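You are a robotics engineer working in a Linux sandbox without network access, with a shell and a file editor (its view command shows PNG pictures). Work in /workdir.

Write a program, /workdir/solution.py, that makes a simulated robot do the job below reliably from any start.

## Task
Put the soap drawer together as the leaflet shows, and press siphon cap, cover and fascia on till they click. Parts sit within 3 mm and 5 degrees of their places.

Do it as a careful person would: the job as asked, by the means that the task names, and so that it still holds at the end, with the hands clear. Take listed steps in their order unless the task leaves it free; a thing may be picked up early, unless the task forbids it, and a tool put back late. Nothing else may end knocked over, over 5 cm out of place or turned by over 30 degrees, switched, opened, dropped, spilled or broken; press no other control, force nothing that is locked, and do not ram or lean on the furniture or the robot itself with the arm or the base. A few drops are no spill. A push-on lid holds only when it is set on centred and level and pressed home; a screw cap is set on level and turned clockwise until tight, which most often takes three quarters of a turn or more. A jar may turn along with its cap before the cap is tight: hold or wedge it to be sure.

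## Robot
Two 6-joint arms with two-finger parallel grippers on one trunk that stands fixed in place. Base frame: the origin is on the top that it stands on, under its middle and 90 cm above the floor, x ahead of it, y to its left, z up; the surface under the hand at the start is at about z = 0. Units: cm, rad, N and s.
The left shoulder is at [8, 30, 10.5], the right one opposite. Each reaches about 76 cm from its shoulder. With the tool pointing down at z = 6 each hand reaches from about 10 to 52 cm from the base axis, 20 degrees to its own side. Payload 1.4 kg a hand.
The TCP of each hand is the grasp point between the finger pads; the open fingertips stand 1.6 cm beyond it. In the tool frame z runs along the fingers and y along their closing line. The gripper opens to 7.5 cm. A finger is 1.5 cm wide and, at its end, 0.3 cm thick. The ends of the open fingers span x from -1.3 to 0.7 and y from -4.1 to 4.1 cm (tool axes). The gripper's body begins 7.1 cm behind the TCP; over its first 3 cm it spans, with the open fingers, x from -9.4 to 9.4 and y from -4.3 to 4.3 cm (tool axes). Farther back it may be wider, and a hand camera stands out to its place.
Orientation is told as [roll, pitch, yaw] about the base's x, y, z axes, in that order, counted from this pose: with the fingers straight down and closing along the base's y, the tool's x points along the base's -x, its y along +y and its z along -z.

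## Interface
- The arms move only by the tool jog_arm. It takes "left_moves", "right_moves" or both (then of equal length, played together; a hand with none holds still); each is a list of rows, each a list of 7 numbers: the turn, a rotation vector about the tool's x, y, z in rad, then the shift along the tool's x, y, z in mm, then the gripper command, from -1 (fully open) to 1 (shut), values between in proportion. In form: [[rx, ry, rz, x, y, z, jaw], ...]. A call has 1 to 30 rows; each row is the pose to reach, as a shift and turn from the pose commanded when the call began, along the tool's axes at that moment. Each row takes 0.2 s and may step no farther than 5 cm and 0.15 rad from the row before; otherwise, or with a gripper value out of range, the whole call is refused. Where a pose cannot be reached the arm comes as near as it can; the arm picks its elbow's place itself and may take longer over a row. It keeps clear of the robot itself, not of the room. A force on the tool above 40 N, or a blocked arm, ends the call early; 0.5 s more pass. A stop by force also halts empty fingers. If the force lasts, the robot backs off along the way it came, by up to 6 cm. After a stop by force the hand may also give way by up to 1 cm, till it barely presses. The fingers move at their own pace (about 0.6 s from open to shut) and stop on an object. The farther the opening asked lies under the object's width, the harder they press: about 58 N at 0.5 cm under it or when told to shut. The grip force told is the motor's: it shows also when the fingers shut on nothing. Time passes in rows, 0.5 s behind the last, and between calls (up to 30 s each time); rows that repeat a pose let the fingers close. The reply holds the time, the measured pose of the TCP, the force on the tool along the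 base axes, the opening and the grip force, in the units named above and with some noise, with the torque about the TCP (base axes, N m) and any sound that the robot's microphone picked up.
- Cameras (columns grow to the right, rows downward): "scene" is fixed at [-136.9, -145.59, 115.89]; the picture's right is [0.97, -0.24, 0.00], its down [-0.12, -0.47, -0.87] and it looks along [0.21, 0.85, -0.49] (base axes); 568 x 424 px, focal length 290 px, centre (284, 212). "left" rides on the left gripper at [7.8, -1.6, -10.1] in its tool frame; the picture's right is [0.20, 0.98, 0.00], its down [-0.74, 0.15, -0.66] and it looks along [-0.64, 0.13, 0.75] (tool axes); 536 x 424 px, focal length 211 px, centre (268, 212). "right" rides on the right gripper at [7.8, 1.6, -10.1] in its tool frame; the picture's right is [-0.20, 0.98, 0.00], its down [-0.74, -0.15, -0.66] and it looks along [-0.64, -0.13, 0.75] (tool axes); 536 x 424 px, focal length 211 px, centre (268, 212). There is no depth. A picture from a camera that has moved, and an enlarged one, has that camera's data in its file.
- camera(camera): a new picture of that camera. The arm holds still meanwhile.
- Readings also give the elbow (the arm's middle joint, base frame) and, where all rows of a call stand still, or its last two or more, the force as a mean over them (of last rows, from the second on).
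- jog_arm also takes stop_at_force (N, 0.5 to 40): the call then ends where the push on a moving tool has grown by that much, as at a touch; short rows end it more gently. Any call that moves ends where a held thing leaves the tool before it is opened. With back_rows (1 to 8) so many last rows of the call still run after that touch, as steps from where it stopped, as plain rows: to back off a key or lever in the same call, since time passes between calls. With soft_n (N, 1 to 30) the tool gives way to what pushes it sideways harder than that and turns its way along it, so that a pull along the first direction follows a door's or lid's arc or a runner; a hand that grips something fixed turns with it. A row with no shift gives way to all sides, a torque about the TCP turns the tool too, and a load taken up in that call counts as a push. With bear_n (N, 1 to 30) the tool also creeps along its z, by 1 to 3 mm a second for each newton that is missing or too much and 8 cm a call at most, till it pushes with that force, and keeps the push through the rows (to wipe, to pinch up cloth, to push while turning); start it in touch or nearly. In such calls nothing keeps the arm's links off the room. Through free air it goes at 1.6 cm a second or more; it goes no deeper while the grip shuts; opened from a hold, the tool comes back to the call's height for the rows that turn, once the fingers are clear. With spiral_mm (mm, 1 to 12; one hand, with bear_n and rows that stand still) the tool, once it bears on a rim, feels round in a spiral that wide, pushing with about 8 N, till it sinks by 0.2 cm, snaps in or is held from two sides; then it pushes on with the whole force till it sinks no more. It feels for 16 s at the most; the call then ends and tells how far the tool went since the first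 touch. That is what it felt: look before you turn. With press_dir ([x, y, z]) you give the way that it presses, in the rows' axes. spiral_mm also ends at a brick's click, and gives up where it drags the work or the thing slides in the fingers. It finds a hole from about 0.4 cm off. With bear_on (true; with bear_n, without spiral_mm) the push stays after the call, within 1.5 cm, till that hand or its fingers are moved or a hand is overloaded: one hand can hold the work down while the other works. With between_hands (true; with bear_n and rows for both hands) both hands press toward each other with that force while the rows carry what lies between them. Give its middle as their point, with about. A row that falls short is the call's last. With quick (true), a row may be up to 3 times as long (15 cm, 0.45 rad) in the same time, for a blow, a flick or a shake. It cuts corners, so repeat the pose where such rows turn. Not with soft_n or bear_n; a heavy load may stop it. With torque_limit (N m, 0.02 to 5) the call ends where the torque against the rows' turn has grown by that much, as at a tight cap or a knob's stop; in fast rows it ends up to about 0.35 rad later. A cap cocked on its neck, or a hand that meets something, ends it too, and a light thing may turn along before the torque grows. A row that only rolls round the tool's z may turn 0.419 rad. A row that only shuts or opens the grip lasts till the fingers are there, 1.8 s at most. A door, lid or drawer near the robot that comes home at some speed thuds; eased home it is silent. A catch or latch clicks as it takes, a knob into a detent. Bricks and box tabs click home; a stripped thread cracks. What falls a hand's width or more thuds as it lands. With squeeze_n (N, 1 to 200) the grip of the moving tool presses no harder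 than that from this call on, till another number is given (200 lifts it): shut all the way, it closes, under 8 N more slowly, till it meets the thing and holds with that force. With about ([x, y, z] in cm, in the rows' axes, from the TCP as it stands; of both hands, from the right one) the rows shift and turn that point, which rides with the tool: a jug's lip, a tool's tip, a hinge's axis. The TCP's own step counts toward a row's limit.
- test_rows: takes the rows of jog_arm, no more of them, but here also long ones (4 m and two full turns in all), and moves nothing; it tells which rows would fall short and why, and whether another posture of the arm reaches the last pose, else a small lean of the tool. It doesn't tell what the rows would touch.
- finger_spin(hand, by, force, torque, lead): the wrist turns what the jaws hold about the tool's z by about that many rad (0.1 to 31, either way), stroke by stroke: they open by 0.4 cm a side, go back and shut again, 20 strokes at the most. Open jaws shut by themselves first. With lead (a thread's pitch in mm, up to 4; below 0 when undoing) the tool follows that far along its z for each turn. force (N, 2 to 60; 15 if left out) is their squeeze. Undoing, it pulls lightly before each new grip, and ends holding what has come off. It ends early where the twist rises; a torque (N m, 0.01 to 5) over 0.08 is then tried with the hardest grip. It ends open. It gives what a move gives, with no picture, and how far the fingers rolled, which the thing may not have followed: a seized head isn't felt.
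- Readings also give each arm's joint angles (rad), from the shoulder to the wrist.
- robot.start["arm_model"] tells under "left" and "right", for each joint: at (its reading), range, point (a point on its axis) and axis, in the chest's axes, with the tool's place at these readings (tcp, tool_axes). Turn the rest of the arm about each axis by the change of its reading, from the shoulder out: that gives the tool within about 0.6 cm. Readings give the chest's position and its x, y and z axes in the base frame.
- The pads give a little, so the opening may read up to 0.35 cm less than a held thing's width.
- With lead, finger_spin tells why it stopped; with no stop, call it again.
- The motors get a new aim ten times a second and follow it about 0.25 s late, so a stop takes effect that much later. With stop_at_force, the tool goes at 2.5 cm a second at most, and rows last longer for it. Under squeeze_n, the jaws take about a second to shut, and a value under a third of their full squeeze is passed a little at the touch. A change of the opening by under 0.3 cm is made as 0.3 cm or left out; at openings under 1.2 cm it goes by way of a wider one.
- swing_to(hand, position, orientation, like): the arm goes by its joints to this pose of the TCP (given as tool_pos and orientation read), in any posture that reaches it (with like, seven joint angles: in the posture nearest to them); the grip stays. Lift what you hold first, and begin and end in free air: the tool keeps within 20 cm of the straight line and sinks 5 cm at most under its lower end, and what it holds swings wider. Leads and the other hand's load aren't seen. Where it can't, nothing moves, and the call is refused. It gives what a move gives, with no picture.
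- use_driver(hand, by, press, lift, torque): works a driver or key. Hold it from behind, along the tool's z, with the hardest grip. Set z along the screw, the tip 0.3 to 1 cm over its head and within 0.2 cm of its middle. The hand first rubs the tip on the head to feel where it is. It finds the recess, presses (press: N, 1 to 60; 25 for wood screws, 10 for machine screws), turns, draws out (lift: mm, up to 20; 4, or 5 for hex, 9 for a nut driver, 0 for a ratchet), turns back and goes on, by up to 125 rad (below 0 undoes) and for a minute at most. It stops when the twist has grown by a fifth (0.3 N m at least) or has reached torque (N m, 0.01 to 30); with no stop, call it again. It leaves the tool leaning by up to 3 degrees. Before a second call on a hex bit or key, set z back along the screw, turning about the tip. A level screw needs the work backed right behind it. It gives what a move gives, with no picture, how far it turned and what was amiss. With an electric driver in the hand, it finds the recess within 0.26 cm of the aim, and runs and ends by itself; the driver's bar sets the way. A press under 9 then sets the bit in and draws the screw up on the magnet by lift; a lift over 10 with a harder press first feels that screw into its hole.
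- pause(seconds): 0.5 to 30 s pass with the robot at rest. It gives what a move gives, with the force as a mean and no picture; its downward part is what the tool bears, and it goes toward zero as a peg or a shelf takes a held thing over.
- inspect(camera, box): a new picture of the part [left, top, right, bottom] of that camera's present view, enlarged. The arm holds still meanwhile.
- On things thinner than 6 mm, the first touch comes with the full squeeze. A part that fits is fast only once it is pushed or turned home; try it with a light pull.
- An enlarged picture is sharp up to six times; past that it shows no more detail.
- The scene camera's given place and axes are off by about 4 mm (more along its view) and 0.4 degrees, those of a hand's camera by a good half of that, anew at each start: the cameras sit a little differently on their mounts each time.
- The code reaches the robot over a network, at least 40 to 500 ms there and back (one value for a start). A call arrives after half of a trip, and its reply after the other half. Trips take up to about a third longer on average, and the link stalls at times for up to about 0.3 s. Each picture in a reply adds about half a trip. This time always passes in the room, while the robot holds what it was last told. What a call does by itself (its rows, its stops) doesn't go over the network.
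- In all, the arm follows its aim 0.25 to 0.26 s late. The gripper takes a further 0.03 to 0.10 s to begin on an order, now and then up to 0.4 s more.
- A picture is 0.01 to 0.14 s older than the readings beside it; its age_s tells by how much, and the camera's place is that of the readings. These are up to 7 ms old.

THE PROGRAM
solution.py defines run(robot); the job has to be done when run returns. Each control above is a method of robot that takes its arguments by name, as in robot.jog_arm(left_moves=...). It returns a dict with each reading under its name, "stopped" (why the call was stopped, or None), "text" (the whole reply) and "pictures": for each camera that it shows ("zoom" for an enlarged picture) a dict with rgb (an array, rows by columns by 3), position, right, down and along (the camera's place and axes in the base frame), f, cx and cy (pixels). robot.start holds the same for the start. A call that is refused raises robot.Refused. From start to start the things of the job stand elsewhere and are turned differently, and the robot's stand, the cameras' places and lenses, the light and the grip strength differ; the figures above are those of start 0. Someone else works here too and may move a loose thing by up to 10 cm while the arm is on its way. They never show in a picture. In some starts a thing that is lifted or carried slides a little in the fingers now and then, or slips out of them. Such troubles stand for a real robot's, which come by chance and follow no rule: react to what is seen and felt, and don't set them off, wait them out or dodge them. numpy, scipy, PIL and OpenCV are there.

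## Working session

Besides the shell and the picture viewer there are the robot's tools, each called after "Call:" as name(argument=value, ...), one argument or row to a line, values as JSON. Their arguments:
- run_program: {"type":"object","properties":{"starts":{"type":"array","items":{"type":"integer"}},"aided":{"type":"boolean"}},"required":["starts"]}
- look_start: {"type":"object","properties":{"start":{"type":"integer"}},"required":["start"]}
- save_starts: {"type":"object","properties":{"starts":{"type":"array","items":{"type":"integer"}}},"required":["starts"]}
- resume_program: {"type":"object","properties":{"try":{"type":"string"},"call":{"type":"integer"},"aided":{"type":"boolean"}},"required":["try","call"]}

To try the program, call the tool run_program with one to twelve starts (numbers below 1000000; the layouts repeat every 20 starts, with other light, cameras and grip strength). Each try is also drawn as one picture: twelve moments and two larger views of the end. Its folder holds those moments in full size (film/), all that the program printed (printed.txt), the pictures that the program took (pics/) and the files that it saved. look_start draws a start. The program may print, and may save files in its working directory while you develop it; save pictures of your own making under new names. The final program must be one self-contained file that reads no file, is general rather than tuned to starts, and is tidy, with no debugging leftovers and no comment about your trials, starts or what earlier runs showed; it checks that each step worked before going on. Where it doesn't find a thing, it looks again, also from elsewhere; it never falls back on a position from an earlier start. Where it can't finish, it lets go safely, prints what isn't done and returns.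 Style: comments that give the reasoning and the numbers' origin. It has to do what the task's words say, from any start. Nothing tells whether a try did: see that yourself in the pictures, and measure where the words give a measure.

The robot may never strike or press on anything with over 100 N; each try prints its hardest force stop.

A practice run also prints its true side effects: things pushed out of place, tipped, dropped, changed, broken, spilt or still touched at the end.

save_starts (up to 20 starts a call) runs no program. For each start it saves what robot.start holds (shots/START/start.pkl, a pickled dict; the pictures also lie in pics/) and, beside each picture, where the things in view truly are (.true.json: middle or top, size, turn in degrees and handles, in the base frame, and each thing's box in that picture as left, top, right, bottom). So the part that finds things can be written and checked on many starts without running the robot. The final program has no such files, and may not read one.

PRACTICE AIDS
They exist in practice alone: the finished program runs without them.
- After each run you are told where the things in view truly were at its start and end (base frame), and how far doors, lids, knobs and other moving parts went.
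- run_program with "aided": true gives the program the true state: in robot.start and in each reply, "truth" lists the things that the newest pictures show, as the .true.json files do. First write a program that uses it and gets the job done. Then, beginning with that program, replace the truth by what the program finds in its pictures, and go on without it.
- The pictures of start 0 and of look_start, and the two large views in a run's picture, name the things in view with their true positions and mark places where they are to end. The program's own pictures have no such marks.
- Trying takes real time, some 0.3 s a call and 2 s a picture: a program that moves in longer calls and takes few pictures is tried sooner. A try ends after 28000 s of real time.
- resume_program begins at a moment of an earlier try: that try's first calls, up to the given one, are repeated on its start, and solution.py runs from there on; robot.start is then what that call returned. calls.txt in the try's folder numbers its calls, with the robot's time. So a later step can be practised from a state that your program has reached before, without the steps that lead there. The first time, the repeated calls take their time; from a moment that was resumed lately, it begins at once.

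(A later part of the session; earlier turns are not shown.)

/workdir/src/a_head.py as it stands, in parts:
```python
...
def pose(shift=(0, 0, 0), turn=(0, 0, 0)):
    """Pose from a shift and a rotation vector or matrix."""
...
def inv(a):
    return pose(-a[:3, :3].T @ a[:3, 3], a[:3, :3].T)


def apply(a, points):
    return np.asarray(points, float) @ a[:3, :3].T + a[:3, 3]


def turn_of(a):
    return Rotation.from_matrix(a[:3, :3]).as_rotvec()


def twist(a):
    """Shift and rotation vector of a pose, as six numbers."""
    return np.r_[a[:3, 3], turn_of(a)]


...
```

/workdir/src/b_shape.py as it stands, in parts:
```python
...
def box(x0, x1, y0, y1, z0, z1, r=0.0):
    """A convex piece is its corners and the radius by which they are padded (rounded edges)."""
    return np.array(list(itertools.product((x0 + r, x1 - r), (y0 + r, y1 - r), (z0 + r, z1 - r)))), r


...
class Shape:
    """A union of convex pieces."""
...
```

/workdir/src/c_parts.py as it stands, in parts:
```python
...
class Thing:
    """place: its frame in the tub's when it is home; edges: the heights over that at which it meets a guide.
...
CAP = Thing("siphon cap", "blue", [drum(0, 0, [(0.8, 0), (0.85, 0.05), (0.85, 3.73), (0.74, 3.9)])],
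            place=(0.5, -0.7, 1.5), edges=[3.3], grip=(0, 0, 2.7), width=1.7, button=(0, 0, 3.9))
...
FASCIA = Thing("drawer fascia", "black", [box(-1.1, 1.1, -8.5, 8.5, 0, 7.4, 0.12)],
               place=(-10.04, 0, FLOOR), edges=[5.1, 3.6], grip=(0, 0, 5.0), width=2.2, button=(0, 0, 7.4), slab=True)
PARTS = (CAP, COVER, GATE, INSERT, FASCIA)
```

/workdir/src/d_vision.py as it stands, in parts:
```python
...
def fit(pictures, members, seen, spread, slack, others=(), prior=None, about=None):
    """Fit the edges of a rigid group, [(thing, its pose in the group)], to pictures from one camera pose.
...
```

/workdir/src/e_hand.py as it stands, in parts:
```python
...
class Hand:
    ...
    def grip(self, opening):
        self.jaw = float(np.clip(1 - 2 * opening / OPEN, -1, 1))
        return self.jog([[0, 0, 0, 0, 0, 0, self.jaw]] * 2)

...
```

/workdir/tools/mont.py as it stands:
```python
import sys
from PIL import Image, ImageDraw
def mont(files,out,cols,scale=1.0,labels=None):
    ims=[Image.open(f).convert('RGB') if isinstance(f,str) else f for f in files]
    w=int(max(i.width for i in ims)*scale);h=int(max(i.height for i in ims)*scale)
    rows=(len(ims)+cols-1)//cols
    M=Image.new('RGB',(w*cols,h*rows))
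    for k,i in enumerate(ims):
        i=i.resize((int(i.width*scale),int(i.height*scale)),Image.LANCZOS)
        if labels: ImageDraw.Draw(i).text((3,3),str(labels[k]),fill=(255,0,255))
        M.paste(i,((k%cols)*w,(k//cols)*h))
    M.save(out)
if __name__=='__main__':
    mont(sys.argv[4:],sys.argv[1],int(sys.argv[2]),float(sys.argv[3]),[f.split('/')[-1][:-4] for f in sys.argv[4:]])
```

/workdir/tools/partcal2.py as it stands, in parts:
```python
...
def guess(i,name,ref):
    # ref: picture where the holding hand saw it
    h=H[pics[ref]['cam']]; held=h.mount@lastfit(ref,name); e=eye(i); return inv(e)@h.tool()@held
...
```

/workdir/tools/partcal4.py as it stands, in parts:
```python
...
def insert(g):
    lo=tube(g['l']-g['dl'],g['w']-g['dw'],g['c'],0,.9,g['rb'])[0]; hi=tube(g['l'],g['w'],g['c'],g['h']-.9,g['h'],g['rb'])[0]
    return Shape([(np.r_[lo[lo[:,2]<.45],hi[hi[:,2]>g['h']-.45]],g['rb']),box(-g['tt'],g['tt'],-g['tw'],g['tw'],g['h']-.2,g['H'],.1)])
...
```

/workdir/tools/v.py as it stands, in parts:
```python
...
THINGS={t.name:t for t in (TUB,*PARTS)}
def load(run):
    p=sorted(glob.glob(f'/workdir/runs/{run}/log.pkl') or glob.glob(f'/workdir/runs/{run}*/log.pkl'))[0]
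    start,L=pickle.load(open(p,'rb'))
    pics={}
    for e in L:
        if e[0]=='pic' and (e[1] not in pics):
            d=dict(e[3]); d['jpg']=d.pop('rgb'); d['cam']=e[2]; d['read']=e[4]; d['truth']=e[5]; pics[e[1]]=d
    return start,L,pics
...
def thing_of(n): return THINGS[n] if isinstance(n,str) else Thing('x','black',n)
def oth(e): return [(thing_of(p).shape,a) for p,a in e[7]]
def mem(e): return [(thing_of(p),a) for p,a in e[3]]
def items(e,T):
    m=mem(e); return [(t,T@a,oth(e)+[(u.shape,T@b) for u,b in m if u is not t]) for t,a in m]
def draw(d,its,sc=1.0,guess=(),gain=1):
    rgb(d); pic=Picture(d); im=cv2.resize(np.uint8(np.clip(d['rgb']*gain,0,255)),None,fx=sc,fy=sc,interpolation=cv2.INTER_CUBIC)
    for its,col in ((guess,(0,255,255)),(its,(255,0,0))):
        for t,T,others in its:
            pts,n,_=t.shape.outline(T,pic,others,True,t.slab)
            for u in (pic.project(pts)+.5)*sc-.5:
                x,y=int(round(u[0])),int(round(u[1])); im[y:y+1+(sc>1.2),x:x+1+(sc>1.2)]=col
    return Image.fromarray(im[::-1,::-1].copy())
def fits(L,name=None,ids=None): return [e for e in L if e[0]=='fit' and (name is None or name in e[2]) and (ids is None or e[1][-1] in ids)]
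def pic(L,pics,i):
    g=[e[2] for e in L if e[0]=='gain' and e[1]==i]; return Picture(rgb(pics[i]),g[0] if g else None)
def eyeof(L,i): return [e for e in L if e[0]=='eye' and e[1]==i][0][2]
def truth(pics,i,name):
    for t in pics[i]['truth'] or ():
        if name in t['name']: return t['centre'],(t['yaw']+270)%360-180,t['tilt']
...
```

View /workdir/view/a.png

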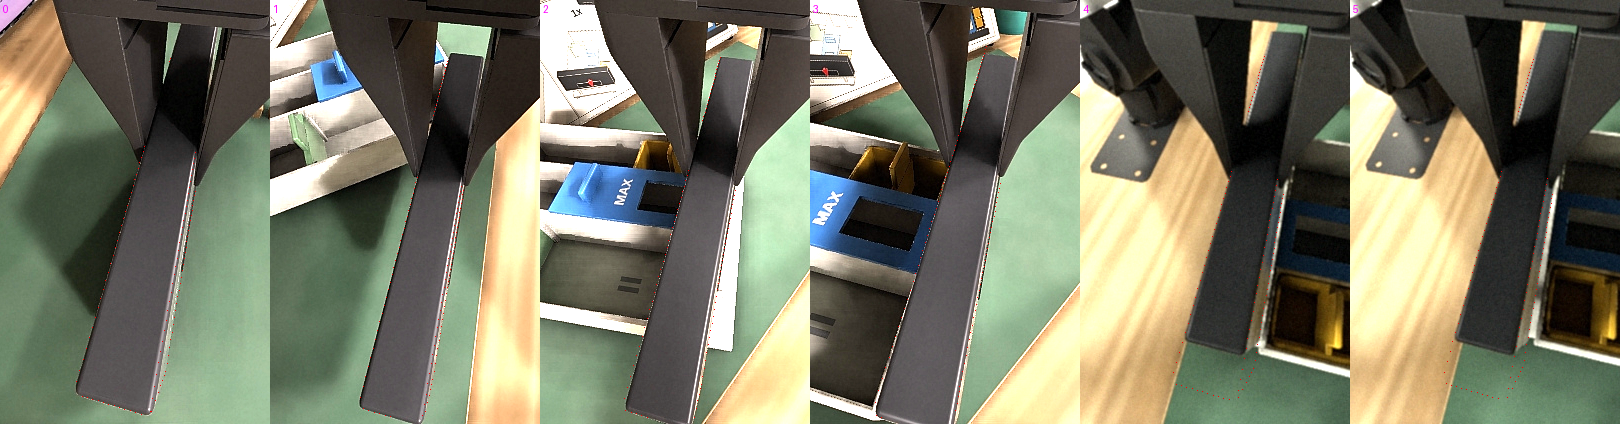

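```bash
cd /workdir && cat > tools/feeltest.py <<'EOF'
import sys,os,time; sys.path.insert(0,'/workdir/tools')
from v import *
from collections import defaultdict
from multiprocessing import Pool
def one(run):
    start,L,pics=load(run); out=[]; k=0
    for e in L:
        if e[0]=='fit' and e[11] is not None and e[6]==0.3:
            part=THINGS[e[2]]; i=e[1][0]; k+=1
            if e[9][1]>0.75 or (k%3 and e[9][1]>0.1): out.append((run,i,part.name,e[9][1],e[9][2],None)); continue
            p=pic(L,pics,i); guess=e[4]
            mount=[x for x in L if x[0]=='eye' and x[1]==i][0][3]
            slid=[0.15,0.3,0.4,0.06,0.06,0.001] if part is CAP else [0.12,0.4,0.4,0.06,0.02,0.02]
            deep=part.shape.high[2]-part.grip[2]
            fs=[]
            for y,z in itertools.product(np.arange(-2,3)*0.3*deep,np.arange(4)*0.3*deep):
                g=guess@pose((0,y,-z)) if part is not CAP else guess@pose((y,0,-z))
                fs.append(fit([p],mem(e),g,slid,0.6,oth(e),about=part.grip))
            b=max(fs,key=lambda f:f[1]*f[2])
            tr=truth(pics,i,part.name); est=apply(eyeof(L,i)@guess,part.shape.middle)
            out.append((run,i,part.name,e[9][1],e[9][2],(b[1],b[2],twist(inv(pose(part.grip))@inv(guess)@b[0]@pose(part.grip)),None if tr is None else tr[0][2]-est[2])))
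    return out
if __name__=='__main__':
    runs=[r for r in sorted(os.listdir('/workdir/runs')) if r>=sys.argv[1] and os.path.exists(f'/workdir/runs/{r}/log.pkl')]
    t=time.time(); res=sum(Pool(2).map(one,runs),[]); print(time.time()-t)
    for p in PARTS:
        s=np.array([r[3:5] for r in res if r[2]==p.name],float); print(p.name,len(s),'share pct',np.percentile(s[:,0],[1,5,25,50,75]),'n',np.percentile(s[:,1],[1,5,50]))
    seen=defaultdict(int)
    for r in res:
        if r[5] and r[5][0]*r[5][1]>1.3*r[3]*r[4]:
            seen[r[0],r[2]]+=1
            if seen[r[0],r[2]]<=3: print(r[0],r[1],r[2][-6:],f'{r[3]:.2f} {r[4]} -> {r[5][0]:.2f} {r[5][1]}',r[5][2].round(2),None if r[5][3] is None else round(r[5][3],1))
    print(dict(seen))
EOF
OMP_NUM_THREADS=1 python3 tools/feeltest.py 014
```

```text
45.41983485221863
siphon cap 118 share pct [0.075 0.09  0.389 0.7   0.867] n [35.34 41.   81.  ]
softener cover 140 share pct [0.597 0.664 0.804 0.859 0.888] n [223.48 274.   324.  ]
liquid gate 127 share pct [0.177 0.373 0.66  0.766 0.811] n [ 55.04  62.   124.  ]
bleach insert 168 share pct [0.365 0.39  0.535 0.806 0.902] n [ 44.68  60.   126.  ]
drawer fascia 205 share pct [0.    0.001 0.022 0.751 0.839] n [34.08 41.   91.  ]
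014_start2 75 on cap 0.38 62 -> 0.77 86 [ 0.23  0.04 -0.18  0.02  0.04 -0.  ] 0.1
014_start2 81 on cap 0.09 42 -> 0.20 50 [-0.45 -0.11  0.43  0.05 -0.08 -0.  ] 0.0
014_start3 61 on cap 0.61 79 -> 0.84 92 [ 0.29  0.04 -0.22 -0.01  0.04  0.  ] 0.1
014_start3 70 on cap 0.43 62 -> 0.67 82 [ 0.44  0.05 -0.34 -0.02  0.07 -0.  ] 0.1
014_start3 79 on cap 0.14 49 -> 0.23 53 [ 0.66  0.09 -0.53 -0.03  0.12  0.  ] 0.0
014_start3 294 fascia 0.26 95 -> 0.60 101 [-0.25 -0.43 -0.78 -0.    0.03  0.01] 0.1
014_start3 302 fascia 0.73 82 -> 0.87 98 [-0.27 -0.52 -1.   -0.03  0.03  0.01] 0.1
014_start3 311 fascia 0.71 81 -> 0.85 96 [-0.26 -0.52 -1.   -0.03  0.03  0.01] 0.0
014_start4 83 on cap 0.07 35 -> 0.16 42 [-0.66 -0.1   0.55  0.01 -0.12 -0.  ] 0.0
014_start4 156 d gate 0.45 69 -> 0.55 77 [-0.    0.06 -0.27 -0.02 -0.02  0.  ] 0.0
015_start13 205 d gate 0.32 69 -> 0.71 69 [-0.16  0.04  0.06  0.   -0.02  0.01] -0.0
015_start13 285 fascia 0.66 76 -> 0.93 120 [-0.02  0.04 -0.69  0.03 -0.    0.01] -0.0
015_start14 89 on cap 0.08 39 -> 0.28 29 [ 0.78  0.23 -0.53 -0.03 -0.01  0.  ] 0.1
015_start14 214 d gate 0.18 64 -> 0.78 78 [ 0.06  0.22  0.39  0.04 -0.01  0.  ] 0.1
015_start16 75 on cap 0.15 47 -> 0.56 47 [ 0.83  0.15 -0.63 -0.01 -0.   -0.  ] 0.1
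015_start16 78 on cap 0.10 41 -> 0.53 37 [ 0.71  0.12 -0.54 -0.01 -0.   -0.  ] 0.1
015_start16 195 d gate 0.38 109 -> 0.77 115 [ 0.04 -0.14 -0.04  0.03 -0.    0.  ] -0.2
015_start16 253 insert 0.47 125 -> 0.67 143 [-0.02  0.1   0.01 -0.05 -0.    0.  ] -0.1
015_start16 262 insert 0.48 126 -> 0.64 142 [-0.03  0.05 -0.02 -0.04 -0.01  0.01] -0.1
015_start16 302 fascia 0.52 71 -> 0.89 120 [ 0.31  0.07 -1.51  0.01 -0.05  0.  ] -0.8
015_start3 56 on cap 0.57 76 -> 0.77 86 [ 0.3   0.05 -0.28  0.01  0.04 -0.  ] 0.0
015_start3 64 on cap 0.42 65 -> 0.84 89 [ 0.45  0.07 -0.41  0.    0.06 -0.  ] 0.0
015_start3 73 on cap 0.48 65 -> 0.73 82 [ 0.48  0.07 -0.43 -0.    0.07 -0.  ] -0.0
015_start3 205 d gate 0.64 107 -> 0.87 109 [-0.   -0.06 -0.18  0.01  0.   -0.01] -0.0
015_start3 214 d gate 0.33 65 -> 0.70 75 [-0.03  0.06  0.17 -0.    0.   -0.  ] -0.0
015_start3 283 insert 0.49 60 -> 0.81 77 [ 0.07 -0.2  -0.27 -0.01  0.01  0.  ] -0.1
015_start5 67 on cap 0.73 87 -> 0.92 99 [ 0.32  0.04 -0.28 -0.    0.04  0.  ] 0.1
015_start5 78 on cap 0.17 51 -> 0.36 61 [ 0.61  0.1  -0.52 -0.02  0.1  -0.  ] 0.1
015_start5 217 d gate 0.55 71 -> 0.80 79 [-0.03  0.11  0.07 -0.01 -0.   -0.01] -0.2
015_start5 258 insert 0.42 126 -> 0.57 144 [-0.01  0.06  0.02 -0.03  0.   -0.01] -0.1
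015_start5 266 insert 0.42 124 -> 0.53 134 [-0.04  0.14 -0.02 -0.07 -0.01  0.01] -0.1
015_start5 316 fascia 0.61 77 -> 0.87 85 [-0.02  0.63 -1.83 -0.02 -0.01 -0.  ] -2.0
015_start5 321 fascia 0.00 37 -> 0.91 92 [ 0.01  0.76 -1.96  0.03 -0.01 -0.  ] -2.1
015_start5 326 fascia 0.02 75 -> 0.73 126 [ 0.19  0.86 -0.96  0.13  0.02 -0.01] -1.1
015_start6 66 on cap 0.43 61 -> 0.83 89 [ 0.54  0.07 -0.5  -0.    0.08  0.  ] 0.0
015_start6 75 on cap 0.51 64 -> 0.82 87 [ 0.53  0.06 -0.49 -0.    0.08 -0.  ] -0.0
015_start6 86 on cap 0.07 35 -> 0.19 47 [-0.48 -0.13  0.35  0.03 -0.11 -0.  ] 0.0
015_start6 188 d gate 0.68 132 -> 0.92 140 [ 0.02 -0.14 -0.34  0.02  0.01 -0.  ] -0.0
015_start6 216 d gate 0.18 60 -> 0.65 71 [-0.07  0.13  0.29 -0.02  0.   -0.01] -0.0
015_start6 287 insert 0.18 32 -> 0.59 46 [-0.   -0.19  0.12  0.    0.01  0.01] -0.0
015_start8 58 on cap 0.67 75 -> 0.90 93 [ 0.49  0.08 -0.43  0.02  0.06 -0.  ] 0.1
015_start8 66 on cap 0.70 81 -> 0.92 93 [ 0.39  0.06 -0.34  0.01  0.05 -0.  ] 0.1
015_start8 77 on cap 0.13 45 -> 0.33 46 [ 0.69  0.1  -0.6  -0.03  0.08  0.  ] 0.2
015_start8 205 d gate 0.60 86 -> 0.90 92 [ 0.04 -0.21 -0.44  0.02  0.   -0.  ] -0.0
015_start8 254 insert 0.39 110 -> 0.64 140 [-0.05  0.13  0.   -0.07 -0.01  0.01] -0.0
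015_start8 263 insert 0.41 113 -> 0.77 154 [-0.07  0.19 -0.05 -0.12 -0.02  0.01] 0.0
015_start8 274 insert 0.71 85 -> 0.84 97 [-0.16  0.22  0.27 -0.02 -0.    0.  ] 0.1
015_start9 59 on cap 0.70 82 -> 0.87 92 [ 0.31  0.06 -0.28 -0.    0.03 -0.  ] 0.1
015_start9 78 on cap 0.14 48 -> 0.39 40 [ 0.76  0.11 -0.6  -0.02 -0.05  0.  ] 0.1
015_start9 279 insert 0.39 114 -> 0.50 129 [-0.02  0.04 -0.06 -0.04 -0.   -0.  ] -0.1
015_start9 299 insert 0.54 63 -> 0.77 76 [ 0.07 -0.09 -0.15 -0.01  0.   -0.  ] -0.1
015_start9 324 fascia 0.00 40 -> 0.80 84 [ 0.06  1.16 -1.59  0.01 -0.02  0.  ] -1.4
015_start9 326 fascia 0.00 40 -> 0.83 87 [ 0.04  1.13 -1.71 -0.   -0.02  0.  ] -1.4
015_start9 329 fascia 0.00 42 -> 0.84 89 [ 0.05  1.14 -1.7  -0.   -0.03  0.  ] -1.4
{('014_start2', 'siphon cap'): 2, ('014_start3', 'siphon cap'): 4, ('014_start3', 'drawer fascia'): 3, ('014_start4', 'siphon cap'): 1, ('014_start4', 'liquid gate'): 1, ('015_start13', 'liquid gate'): 1, ('015_start13', 'drawer fascia'): 1, ('015_start14', 'siphon cap'): 1, ('015_start14', 'liquid gate'): 1, ('015_start16', 'siphon cap'): 2, ('015_start16', 'liquid gate'): 1, ('015_start16', 'bleach insert'): 2, ('015_start16', 'drawer fascia'): 1, ('015_start3', 'siphon cap'): 4, ('015_start3', 'liquid gate'): 2, ('015_start3', 'bleach insert'): 1, ('015_start5', 'siphon cap'): 2, ('015_start5', 'liquid gate'): 1, ('015_start5', 'bleach insert'): 2, ('015_start5', 'drawer fascia'): 46, ('015_start6', 'siphon cap'): 3, ('015_start6', 'liquid gate'): 2, ('015_start6', 'bleach insert'): 1, ('015_start8', 'siphon cap'): 4, ('015_start8', 'liquid gate'): 1, ('015_start8', 'bleach insert'): 3, ('015_start9', 'siphon cap'): 2, ('015_start9', 'bleach insert'): 2, ('015_start9', 'drawer fascia'): 19}
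```

```bash
cd /workdir && grep -v "    fit" runs/011_start7/dbg.txt | cut -c1-260 | grep -B8 -A6 -E "left the tool|slipped" | head -40; for r in 012_start3 015_start13 015_start16; do echo $r; grep -E "SLID" -B2 -A2 runs/$r/dbg.txt | grep -v "    fit" | cut -c1-200 | head -12; done
```

```text
[37] tub [34.37 16.19  0.9 ] 0.6579939118584389
[37] liquid gate [31.11 35.95  0.9 ] 0.18308600977214526
[37] softener cover [ 34.69 -22.24   0.9 ] 0.503572772570154
[37] bleach insert [ 36.37 -14.68   0.9 ] 0.9079450974309206
[37] siphon cap [41.02 33.17  0.9 ] -1.7613469803557456
[37] drawer fascia [37.11 47.63  0.9 ] -0.12296690748571149
[39] PLAN siphon cap 0 left [-0.27  0.    4.41  0.    2.94  0.  ]
[54] opening 1.54 56.2 held vs plan [-0.05  0.13 -0.09  0.01 -0.    0.  ]
[55]   ! jog_arm {} stopped in row 18 (left hand): the held thing left the tool; the commanded pose is now the measured one
[58] ALIGN siphon cap mm [-6.06  2.31 65.93] deg [-0.4   0.17  0.93] F [-0.5, 0.2, -1.3] true [35.7, 19.3, 4.2] y-7 t0 [34.3, 16.0, 4.1] y0 t0
[61] ALIGN siphon cap mm [-0.02 -0.64 49.26] deg [-0.03 -0.03  0.08] F [0.4, 0.0, 0.9] true [35.7, 19.3, 4.2] y-7 t0 [34.3, 16.0, 4.1] y0 t0
[64] FINE siphon cap mm [ 0.43 -0.86 42.59] deg [-0.04 -0.03  0.07] F [0.1, 0.3, 0.2] true [35.7, 19.3, 4.2] y-7 t0 [34.3, 16.0, 4.1] y0 t0
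[67] FINE siphon cap mm [-0.43 -0.29 35.28] deg [ 0.02  0.11 -0.06] F [0.0, -0.3, -0.1] true [35.7, 19.3, 4.2] y-7 t0 [34.3, 16.0, 4.1] y0 t0
[70] FINE siphon cap mm [-0.46 -0.26 34.84] deg [ 0.06  0.16 -0.07] F [-0.8, -0.4, 0.9] true [35.7, 19.3, 4.2] y-7 t0 [34.3, 16.0, 4.1] y0 t0
[73] FINE siphon cap mm [-0.44 -0.19 34.94] deg [ 0.07  0.17 -0.13] F [-1.7, 1.0, 0.2] true [35.7, 19.3, 4.2] y-7 t0 [34.3, 16.0, 4.1] y0 t0
012_start3
015_start13
[285] FEEL drawer fascia SLID [-0.    0.18 -0.69  0.03 -0.    0.01]
015_start16
[302] FEEL drawer fascia SLID [-0.04  0.02 -0.64  0.   -0.   -0.  ]
[303] OFF drawer fascia mm [-2.37 -0.4  56.69] deg [-0.26 -1.09  0.17] F [0.8, 0.5, -1.8] true [22.7, 12.0, 11.6] y-1 t1 [33.0, 11.8, 4.1] y-1 t0
```

```bash
cd /workdir && for r in 015_start13 015_start16 014_start3; do echo $r; grep -E "(OFF|GRIP|SLID).*fascia|fascia SLID" runs/$r/dbg.txt | cut -c1-200 | awk 'NR<=4 {print} {l=$0} END {print l}'; done
cat > /tmp/a.py <<'EOF'
import sys; sys.path.insert(0,'/workdir/tools')
from v import *
ims=[]
for run,ids in (('015_start13',(281,285,287)),('015_start16',(296,298,300,302)),('014_start3',(302,))):
    start,L,pics=load(run)
    al=[e[1][0] for e in fits(L,'fascia') if e[11] is not None and e[6]==0.3]; print(run,al[:8])
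    for i in ([al[1],al[2],285] if '13' in run else [al[1],al[2],302] if '16' in run else ids):
        e=fits(L,'fascia',[i])[0]
        ims.append(draw(pics[i],items(e,e[9][0]),1.0,gain=1.8).crop((150,0,380,424)))
mont(ims,'/workdir/view/a.png',7,1.0,list(range(7)))
EOF
python3 /tmp/a.py
```

```text
015_start13
[280] GRIP drawer fascia 2.16 held vs plan [-0.02 -0.07 -0.   -0.01 -0.02  0.  ] [31.0, 43.5, 4.6] y-1 t2
[285] FEEL drawer fascia SLID [-0.    0.18 -0.69  0.03 -0.    0.01]
[286] OFF drawer fascia mm [-13.89  18.14  60.18] deg [2.46 0.54 1.81] F [0.6, 1.3, -2.2] true [17.2, 13.8, 12.7] y1 t1 [28.6, 12.1, 4.1] y-1 t0
[289] OFF drawer fascia mm [-0.87 -2.49 67.63] deg [-0.2  -0.57 -0.02] F [-0.8, 0.3, -1.4] true [18.3, 11.9, 13.4] y-1 t2 [28.6, 12.1, 4.1] y-1 t0
[325] OFF drawer fascia mm [-0.21  1.92  0.5 ] deg [ 0.39  0.41 -0.08] F [0.1, 1.0, 2.0] true [18.5, 12.3, 6.7] y-1 t1 [28.6, 12.1, 4.1] y-1 t0
015_start16
[295] GRIP drawer fascia 2.15 held vs plan [-0.07 -0.06  0.16  0.01  0.01 -0.  ] [35.9, 43.2, 4.6] y-1 t1
[301] OFF drawer fascia mm [-2.61 -0.6  62.95] deg [-0.23 -1.25  0.23] F [0.8, 0.5, -1.8] true [22.7, 12.0, 11.6] y-1 t1 [33.0, 11.8, 4.1] y-1 t0
[302] FEEL drawer fascia SLID [-0.04  0.02 -0.64  0.   -0.   -0.  ]
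[303] OFF drawer fascia mm [-2.37 -0.4  56.69] deg [-0.26 -1.09  0.17] F [0.8, 0.5, -1.8] true [22.7, 12.0, 11.6] y-1 t1 [33.0, 11.8, 4.1] y-1 t0
[334] OFF drawer fascia mm [-1.47 -0.59  0.83] deg [-0.06  0.6  -0.08] F [-2.3, 0.4, 0.8] true [23.0, 12.0, 6.0] y-1 t1 [33.0, 11.8, 4.1] y-1 t0
014_start3
[294] GRIP drawer fascia 2.13 held vs plan [-0.09 -0.06  0.22  0.    0.01  0.01] [30.4, 48.4, 4.6] y1 t3
[300] OFF drawer fascia mm [-3.37 -4.39 68.73] deg [ 1.73 -0.91 -0.61] F [-1.2, -2.1, -1.3] true [18.1, 16.5, 13.0] y-1 t1 [28.5, 16.9, 4.1] y0 t0
[303] OFF drawer fascia mm [ 0.12  0.48 64.89] deg [ 0.74  1.37 -0.01] F [0.0, -0.2, -0.5] true [18.6, 17.1, 12.6] y0 t1 [28.5, 16.9, 4.1] y0 t0
[306] OFF drawer fascia mm [-0.18  0.36 59.57] deg [-0.09  0.39  0.3 ] F [-0.2, -0.5, -1.3] true [18.5, 17.1, 12.0] y0 t2 [28.5, 16.9, 4.1] y0 t0
[321] OFF drawer fascia mm [-1.8  -3.48 35.08] deg [-0.93 -0.35  0.28] F [-0.9, -0.3, 0.8] true [18.3, 16.7, 9.7] y0 t2 [28.5, 16.9, 4.1] y0 t0
015_start13 [280, 282, 285, 288, 290, 293, 296, 299]
015_start16 [295, 297, 300, 302, 305, 308, 311, 316]
014_start3 [294, 296, 299, 302, 305, 308, 311, 314]
```

View /workdir/view/a.png

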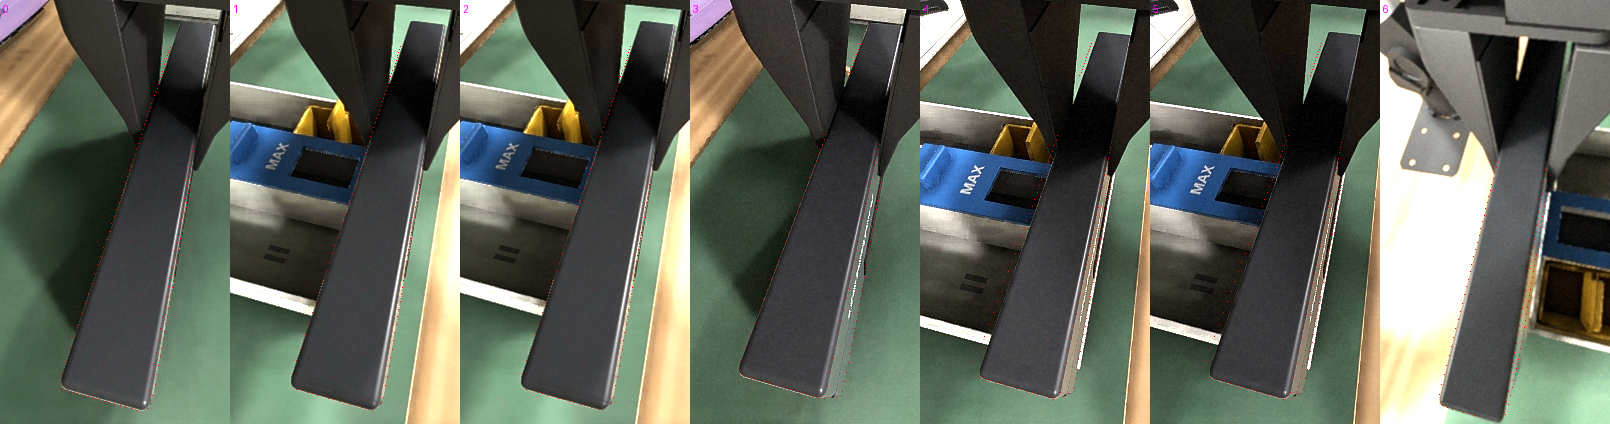

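```bash
cd /workdir && cat > /tmp/a.py <<'EOF'
import sys; sys.path.insert(0,'/workdir/tools')
from v import *
ims=[]
for run,i in (('015_start13',285),('015_start16',297),('014_start3',302)):
    start,L,pics=load(run)
    e,e2=fits(L,'fascia',[i])[:2]
    im=draw(pics[i],items(e2,e2[9][0]),2.0,guess=items(e,e[9][0]),gain=1.8)
    print(e[9][1:],e2[9][1:],twist(inv(e[4])@e2[9][0]))
    x0=400 if '015' in run else 300
    ims.append(im.crop((x0,0,x0+400,848)))
mont(ims,'/workdir/view/a.png',3,1.0,list(range(3)))
EOF
python3 /tmp/a.py
```

```text
(np.float64(0.6644785910016877), 76) (np.float64(0.8822946664603456), 117) [-0.004  0.18  -0.694  0.027 -0.002  0.007]
(np.float64(0.9423269082002514), 116) (np.float64(0.9508961027938642), 122) [-0.076  0.152 -0.512  0.017  0.033 -0.003]
(np.float64(0.7312927004116133), 82) (np.float64(0.8250890611469118), 65) [-0.314 -0.052 -0.071  0.033  0.042 -0.002]
```

View /workdir/view/a.png

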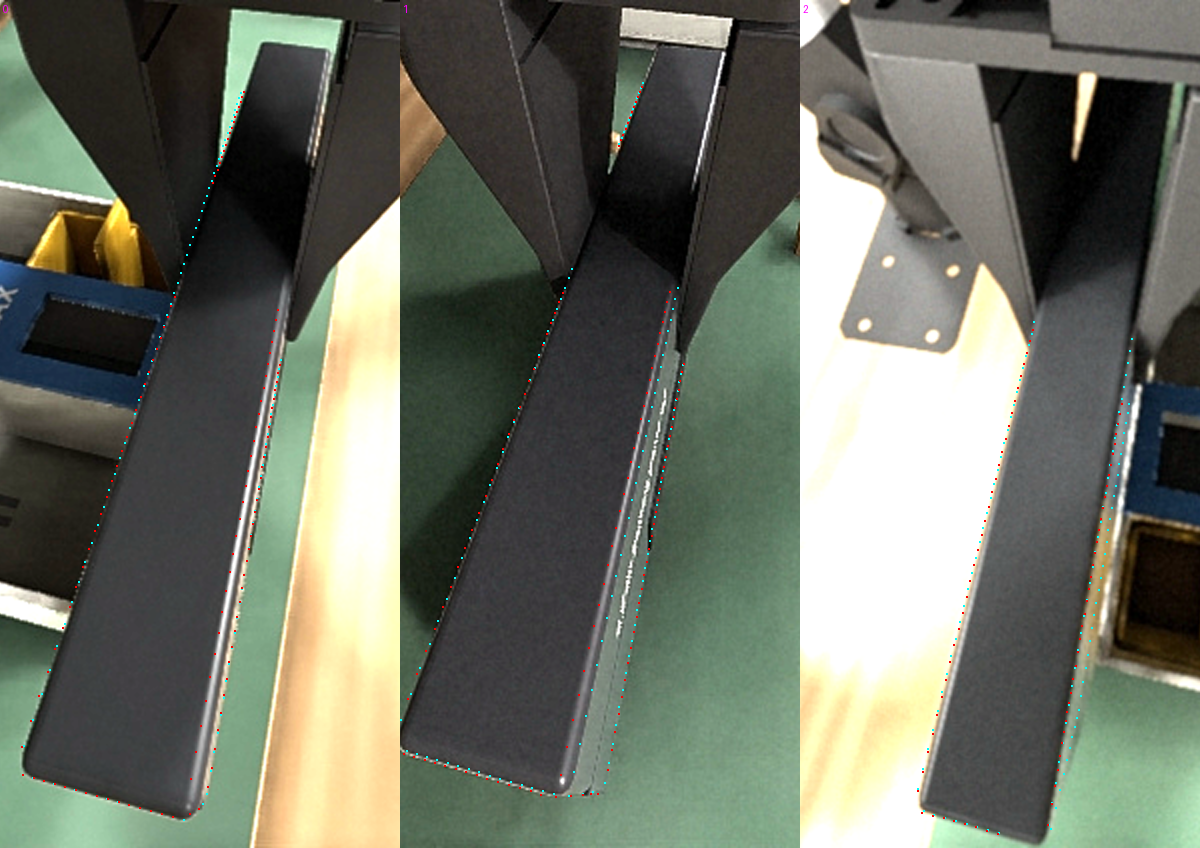

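```bash
cd /workdir && cat > /tmp/a.py <<'EOF'
import sys; sys.path.insert(0,'/workdir/tools')
from v import *
from multiprocessing import Pool
cases=[]
for run in ('014_start2','014_start3','014_start4','015_start6','015_start8','015_start13','015_start14','015_start16','015_start9','015_start5'):
    start,L,pics=load(run)
    es=[e for e in fits(L,'fascia') if e[11] is not None and e[6]==0.3]
    if len(es)<4: continue
    g0=None
    for e in es[1:4]:
        i=e[1][0]
        tr=truth(pics,i,'fascia'); est=apply(eyeof(L,i)@e[4],FASCIA.shape.middle)
        cases.append((run,i,pic(L,pics,i),e[4],[o for o in e[7]],tr[0][2]-est[2]))
def one(par):
    r,zb,slab=par
    F=Thing('f','black',[box(-1.1,1.1,-8.5,8.5,0,7.4,r)],slab=slab); out=[]
    for run,i,p,guess,others,dz in cases:
        o=[(thing_of(n).shape,a) for n,a in others[1:]]
        o.append((Shape(others[0][0][:-1]+[box(-6.0,1.5,-7,7,-9,zb)]),others[0][1]))
        fs=[fit([p],F.alone,guess@pose((0,y,-z)),[0.08,0.4,0.4,0.04,0.015,0.015],0.6,o,about=FASCIA.grip) for y in (-1.2,0,1.2) for z in (0,0.8,1.6,2.3)]
        b=max(fs,key=lambda f:f[1]*f[2]); t=twist(inv(pose(FASCIA.grip))@inv(guess)@b[0]@pose(FASCIA.grip))
        out.append(f'{t[2]-dz:.1f}')
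    return par,' '.join(out)
print([(c[0][4:],c[1],round(c[5],1)) for c in cases])
for r in Pool(2).map(one,[(0.12,-5.9,True),(0.12,-6.9,True),(0.2,-6.9,True),(0.3,-6.9,True),(0.3,-6.9,False),(0.4,-6.9,True)]): print(*r)
EOF
OMP_NUM_THREADS=1 python3 /tmp/a.py | sed 's/np.float64//g'
```

```text
[('start2', 300, (0.1)), ('start2', 303, (-0.1)), ('start2', 306, (-0.1)), ('start3', 296, (0.2)), ('start3', 299, (-0.0)), ('start3', 302, (0.1)), ('start4', 253, (-0.1)), ('start4', 255, (0.2)), ('start4', 270, (0.1)), ('start6', 306, (0.2)), ('start6', 309, (0.4)), ('start6', 311, (0.4)), ('start8', 298, (-0.1)), ('start8', 301, (-0.0)), ('start8', 303, (-0.0)), ('start13', 282, (-0.0)), ('start13', 285, (-0.0)), ('start13', 288, (0.6)), ('start14', 305, (0.1)), ('start14', 307, (0.2)), ('start14', 323, (-0.1)), ('start16', 297, (0.0)), ('start16', 300, (-0.8)), ('start16', 302, (-0.8)), ('start9', 321, (0.2)), ('start9', 324, (-1.4)), ('start9', 326, (-1.4)), ('start5', 313, (0.0)), ('start5', 316, (-2.0)), ('start5', 321, (-2.1))]
(0.12, -5.9, True) -0.7 -0.2 -0.2 -0.8 -0.1 -1.1 -0.4 -0.8 -0.3 -0.8 -1.0 -1.0 -0.1 -0.6 -0.1 -0.7 -0.6 -0.6 0.0 -0.5 -0.2 -0.8 -0.2 -0.2 -0.2 -0.0 -0.0 -0.1 -0.4 0.2
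(0.12, -6.9, True) -0.4 -0.1 -0.2 -0.5 -0.1 -0.1 0.0 -0.8 -0.2 -0.2 -0.4 -0.4 -0.2 -0.2 -0.2 -0.7 -0.6 -0.6 -0.1 -0.1 -0.1 0.0 0.1 -0.1 -0.1 -0.2 -0.2 -0.0 -0.1 0.3
(0.2, -6.9, True) -0.5 0.0 0.0 -1.0 0.1 0.0 0.1 -0.1 -0.1 -0.7 -0.2 -0.2 0.1 -0.2 -0.2 -0.5 -0.7 -0.5 -0.2 -0.2 -0.0 -0.0 0.3 0.0 -0.5 -0.1 -0.1 0.2 -0.1 0.3
(0.3, -6.9, True) -0.4 0.2 -0.1 -0.2 0.3 0.2 -0.1 -0.4 -0.1 -0.4 -0.7 -0.0 0.2 -0.1 -0.1 -0.2 -0.4 -0.3 -0.0 -0.0 0.1 -0.2 -0.1 -0.1 -0.3 0.0 0.0 0.3 0.1 0.4
(0.3, -6.9, False) -0.2 0.0 -0.1 -0.2 0.2 -0.1 -0.1 -0.7 0.1 -0.7 -0.2 -0.2 -0.2 -0.3 -0.2 -0.3 -0.1 -0.8 0.1 0.1 0.1 0.2 0.1 0.1 -0.4 0.1 0.1 0.3 0.2 0.6
(0.4, -6.9, True) 0.0 0.2 0.1 -0.4 0.5 -0.2 0.1 -0.2 -0.0 -0.2 -0.2 -0.2 0.2 0.1 0.0 -0.2 -0.3 -0.2 0.1 0.1 0.1 0.2 0.2 0.2 -0.2 0.2 0.3 0.3 0.0 0.2
```

```bash
cd /workdir && cat > /tmp/a.py <<'EOF'
import sys,os; sys.path.insert(0,'/workdir/tools')
from v import *
from collections import defaultdict
D=defaultdict(list); ims=[]
for run in sorted(os.listdir('runs')):
    if run<'014': continue
    start,L,pics=load(run)
    for e in L:
        if e[0]=='fit' and list(e[5])==[0.15,0.15,0.3,0.03,0.03,0.03]:
            o=inv(e[4])@e[9][0]; D[e[2]].append((e[9][1],e[9][2],*np.abs(o[:2,3]),o[2,3],np.abs(turn_of(o)).max()))
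            if 'cap' in e[2] and len(D[e[2]])%7==1 and len(ims)<6: ims.append(draw(pics[e[1][0]],items(e,e[9][0]),0.5,gain=1.3))
for n,v in D.items(): print(n,len(v)); print(np.percentile(v,[0,10,50,90,100],axis=0))
mont(ims,'/workdir/view/a.png',6,1.0,list(range(6)))
c=[e for e in L if e[0]=='call' and 'snap' in e[4]['text']][0]; print(c[4].keys()); print(c[4]['text'][-400:])
EOF
python3 /tmp/a.py
```

```text
siphon cap 23
[[ 0.13  34.     0.003  0.004 -0.056  0.002]
 [ 0.149 43.4    0.023  0.015 -0.021  0.003]
 [ 0.22  50.     0.075  0.052  0.08   0.006]
 [ 0.276 60.4    0.099  0.119  0.146  0.03 ]
 [ 0.344 70.     0.104  0.152  0.189  0.04 ]]
softener cover 44
[[  0.797 229.      0.001   0.     -0.207   0.001]
 [  0.821 263.5     0.002   0.014  -0.056   0.004]
 [  0.865 379.      0.019   0.032   0.02    0.006]
 [  0.899 405.7     0.042   0.052   0.134   0.01 ]
 [  0.904 415.      0.065   0.059   0.153   0.022]]
liquid gate 10
[[  0.561  95.      0.009   0.001  -0.069   0.009]
 [  0.619 110.3     0.014   0.001  -0.052   0.012]
 [  0.684 124.      0.065   0.02    0.116   0.025]
 [  0.807 138.6     0.192   0.106   0.194   0.031]
 [  0.822 144.      0.23    0.151   0.231   0.034]]
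bleach insert 11
[[  0.342  73.      0.004   0.002  -0.295   0.007]
 [  0.559  74.      0.008   0.011  -0.284   0.009]
 [  0.782  94.      0.058   0.043  -0.131   0.019]
 [  0.839 118.      0.133   0.181   0.008   0.029]
 [  0.841 120.      0.276   0.189   0.037   0.031]]
drawer fascia 30
[[  0.     15.      0.      0.     -0.554   0.006]
 [  0.001  20.9     0.01    0.006  -0.379   0.007]
 [  0.841 124.      0.026   0.05   -0.064   0.017]
 [  0.926 174.3     0.184   0.091   0.127   0.031]
 [  0.931 194.      0.39    0.105   0.347   0.049]]
dict_keys(['stopped', 'text', 'time_s', 'left_tool_pos', 'left_orientation', 'left_contact_force', 'left_wrist_torque', 'left_opening', 'left_finger_force', 'left_joint angles', 'left_elbow', 'right_tool_pos', 'right_orientation', 'right_contact_force', 'right_wrist_torque', 'right_opening', 'right_finger_force', 'right_joint angles', 'right_elbow', "left joints allow a turn about the tool's z of", 'chest position', 'chest axes', 'heard', 'stopped in row 9 (left hand)'])
.819, 1.478, 1.576, -0.021]
right_elbow: [4.91, -30.02, 36.69]
left joints allow a turn about the tool's z of: [2.618, -1.571]
chest position: [0.01, -0.01, 10.52]
chest axes: [[1.0, 0.0, 0.0], [0.0, 1.0, 0.0], [0.0, 0.0, 1.0]]
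heard: snap
stopped in row 9 (left hand): the force on the tool changed by as much as was asked; the commanded pose now lies on the row's line, as far along as the tool got
```

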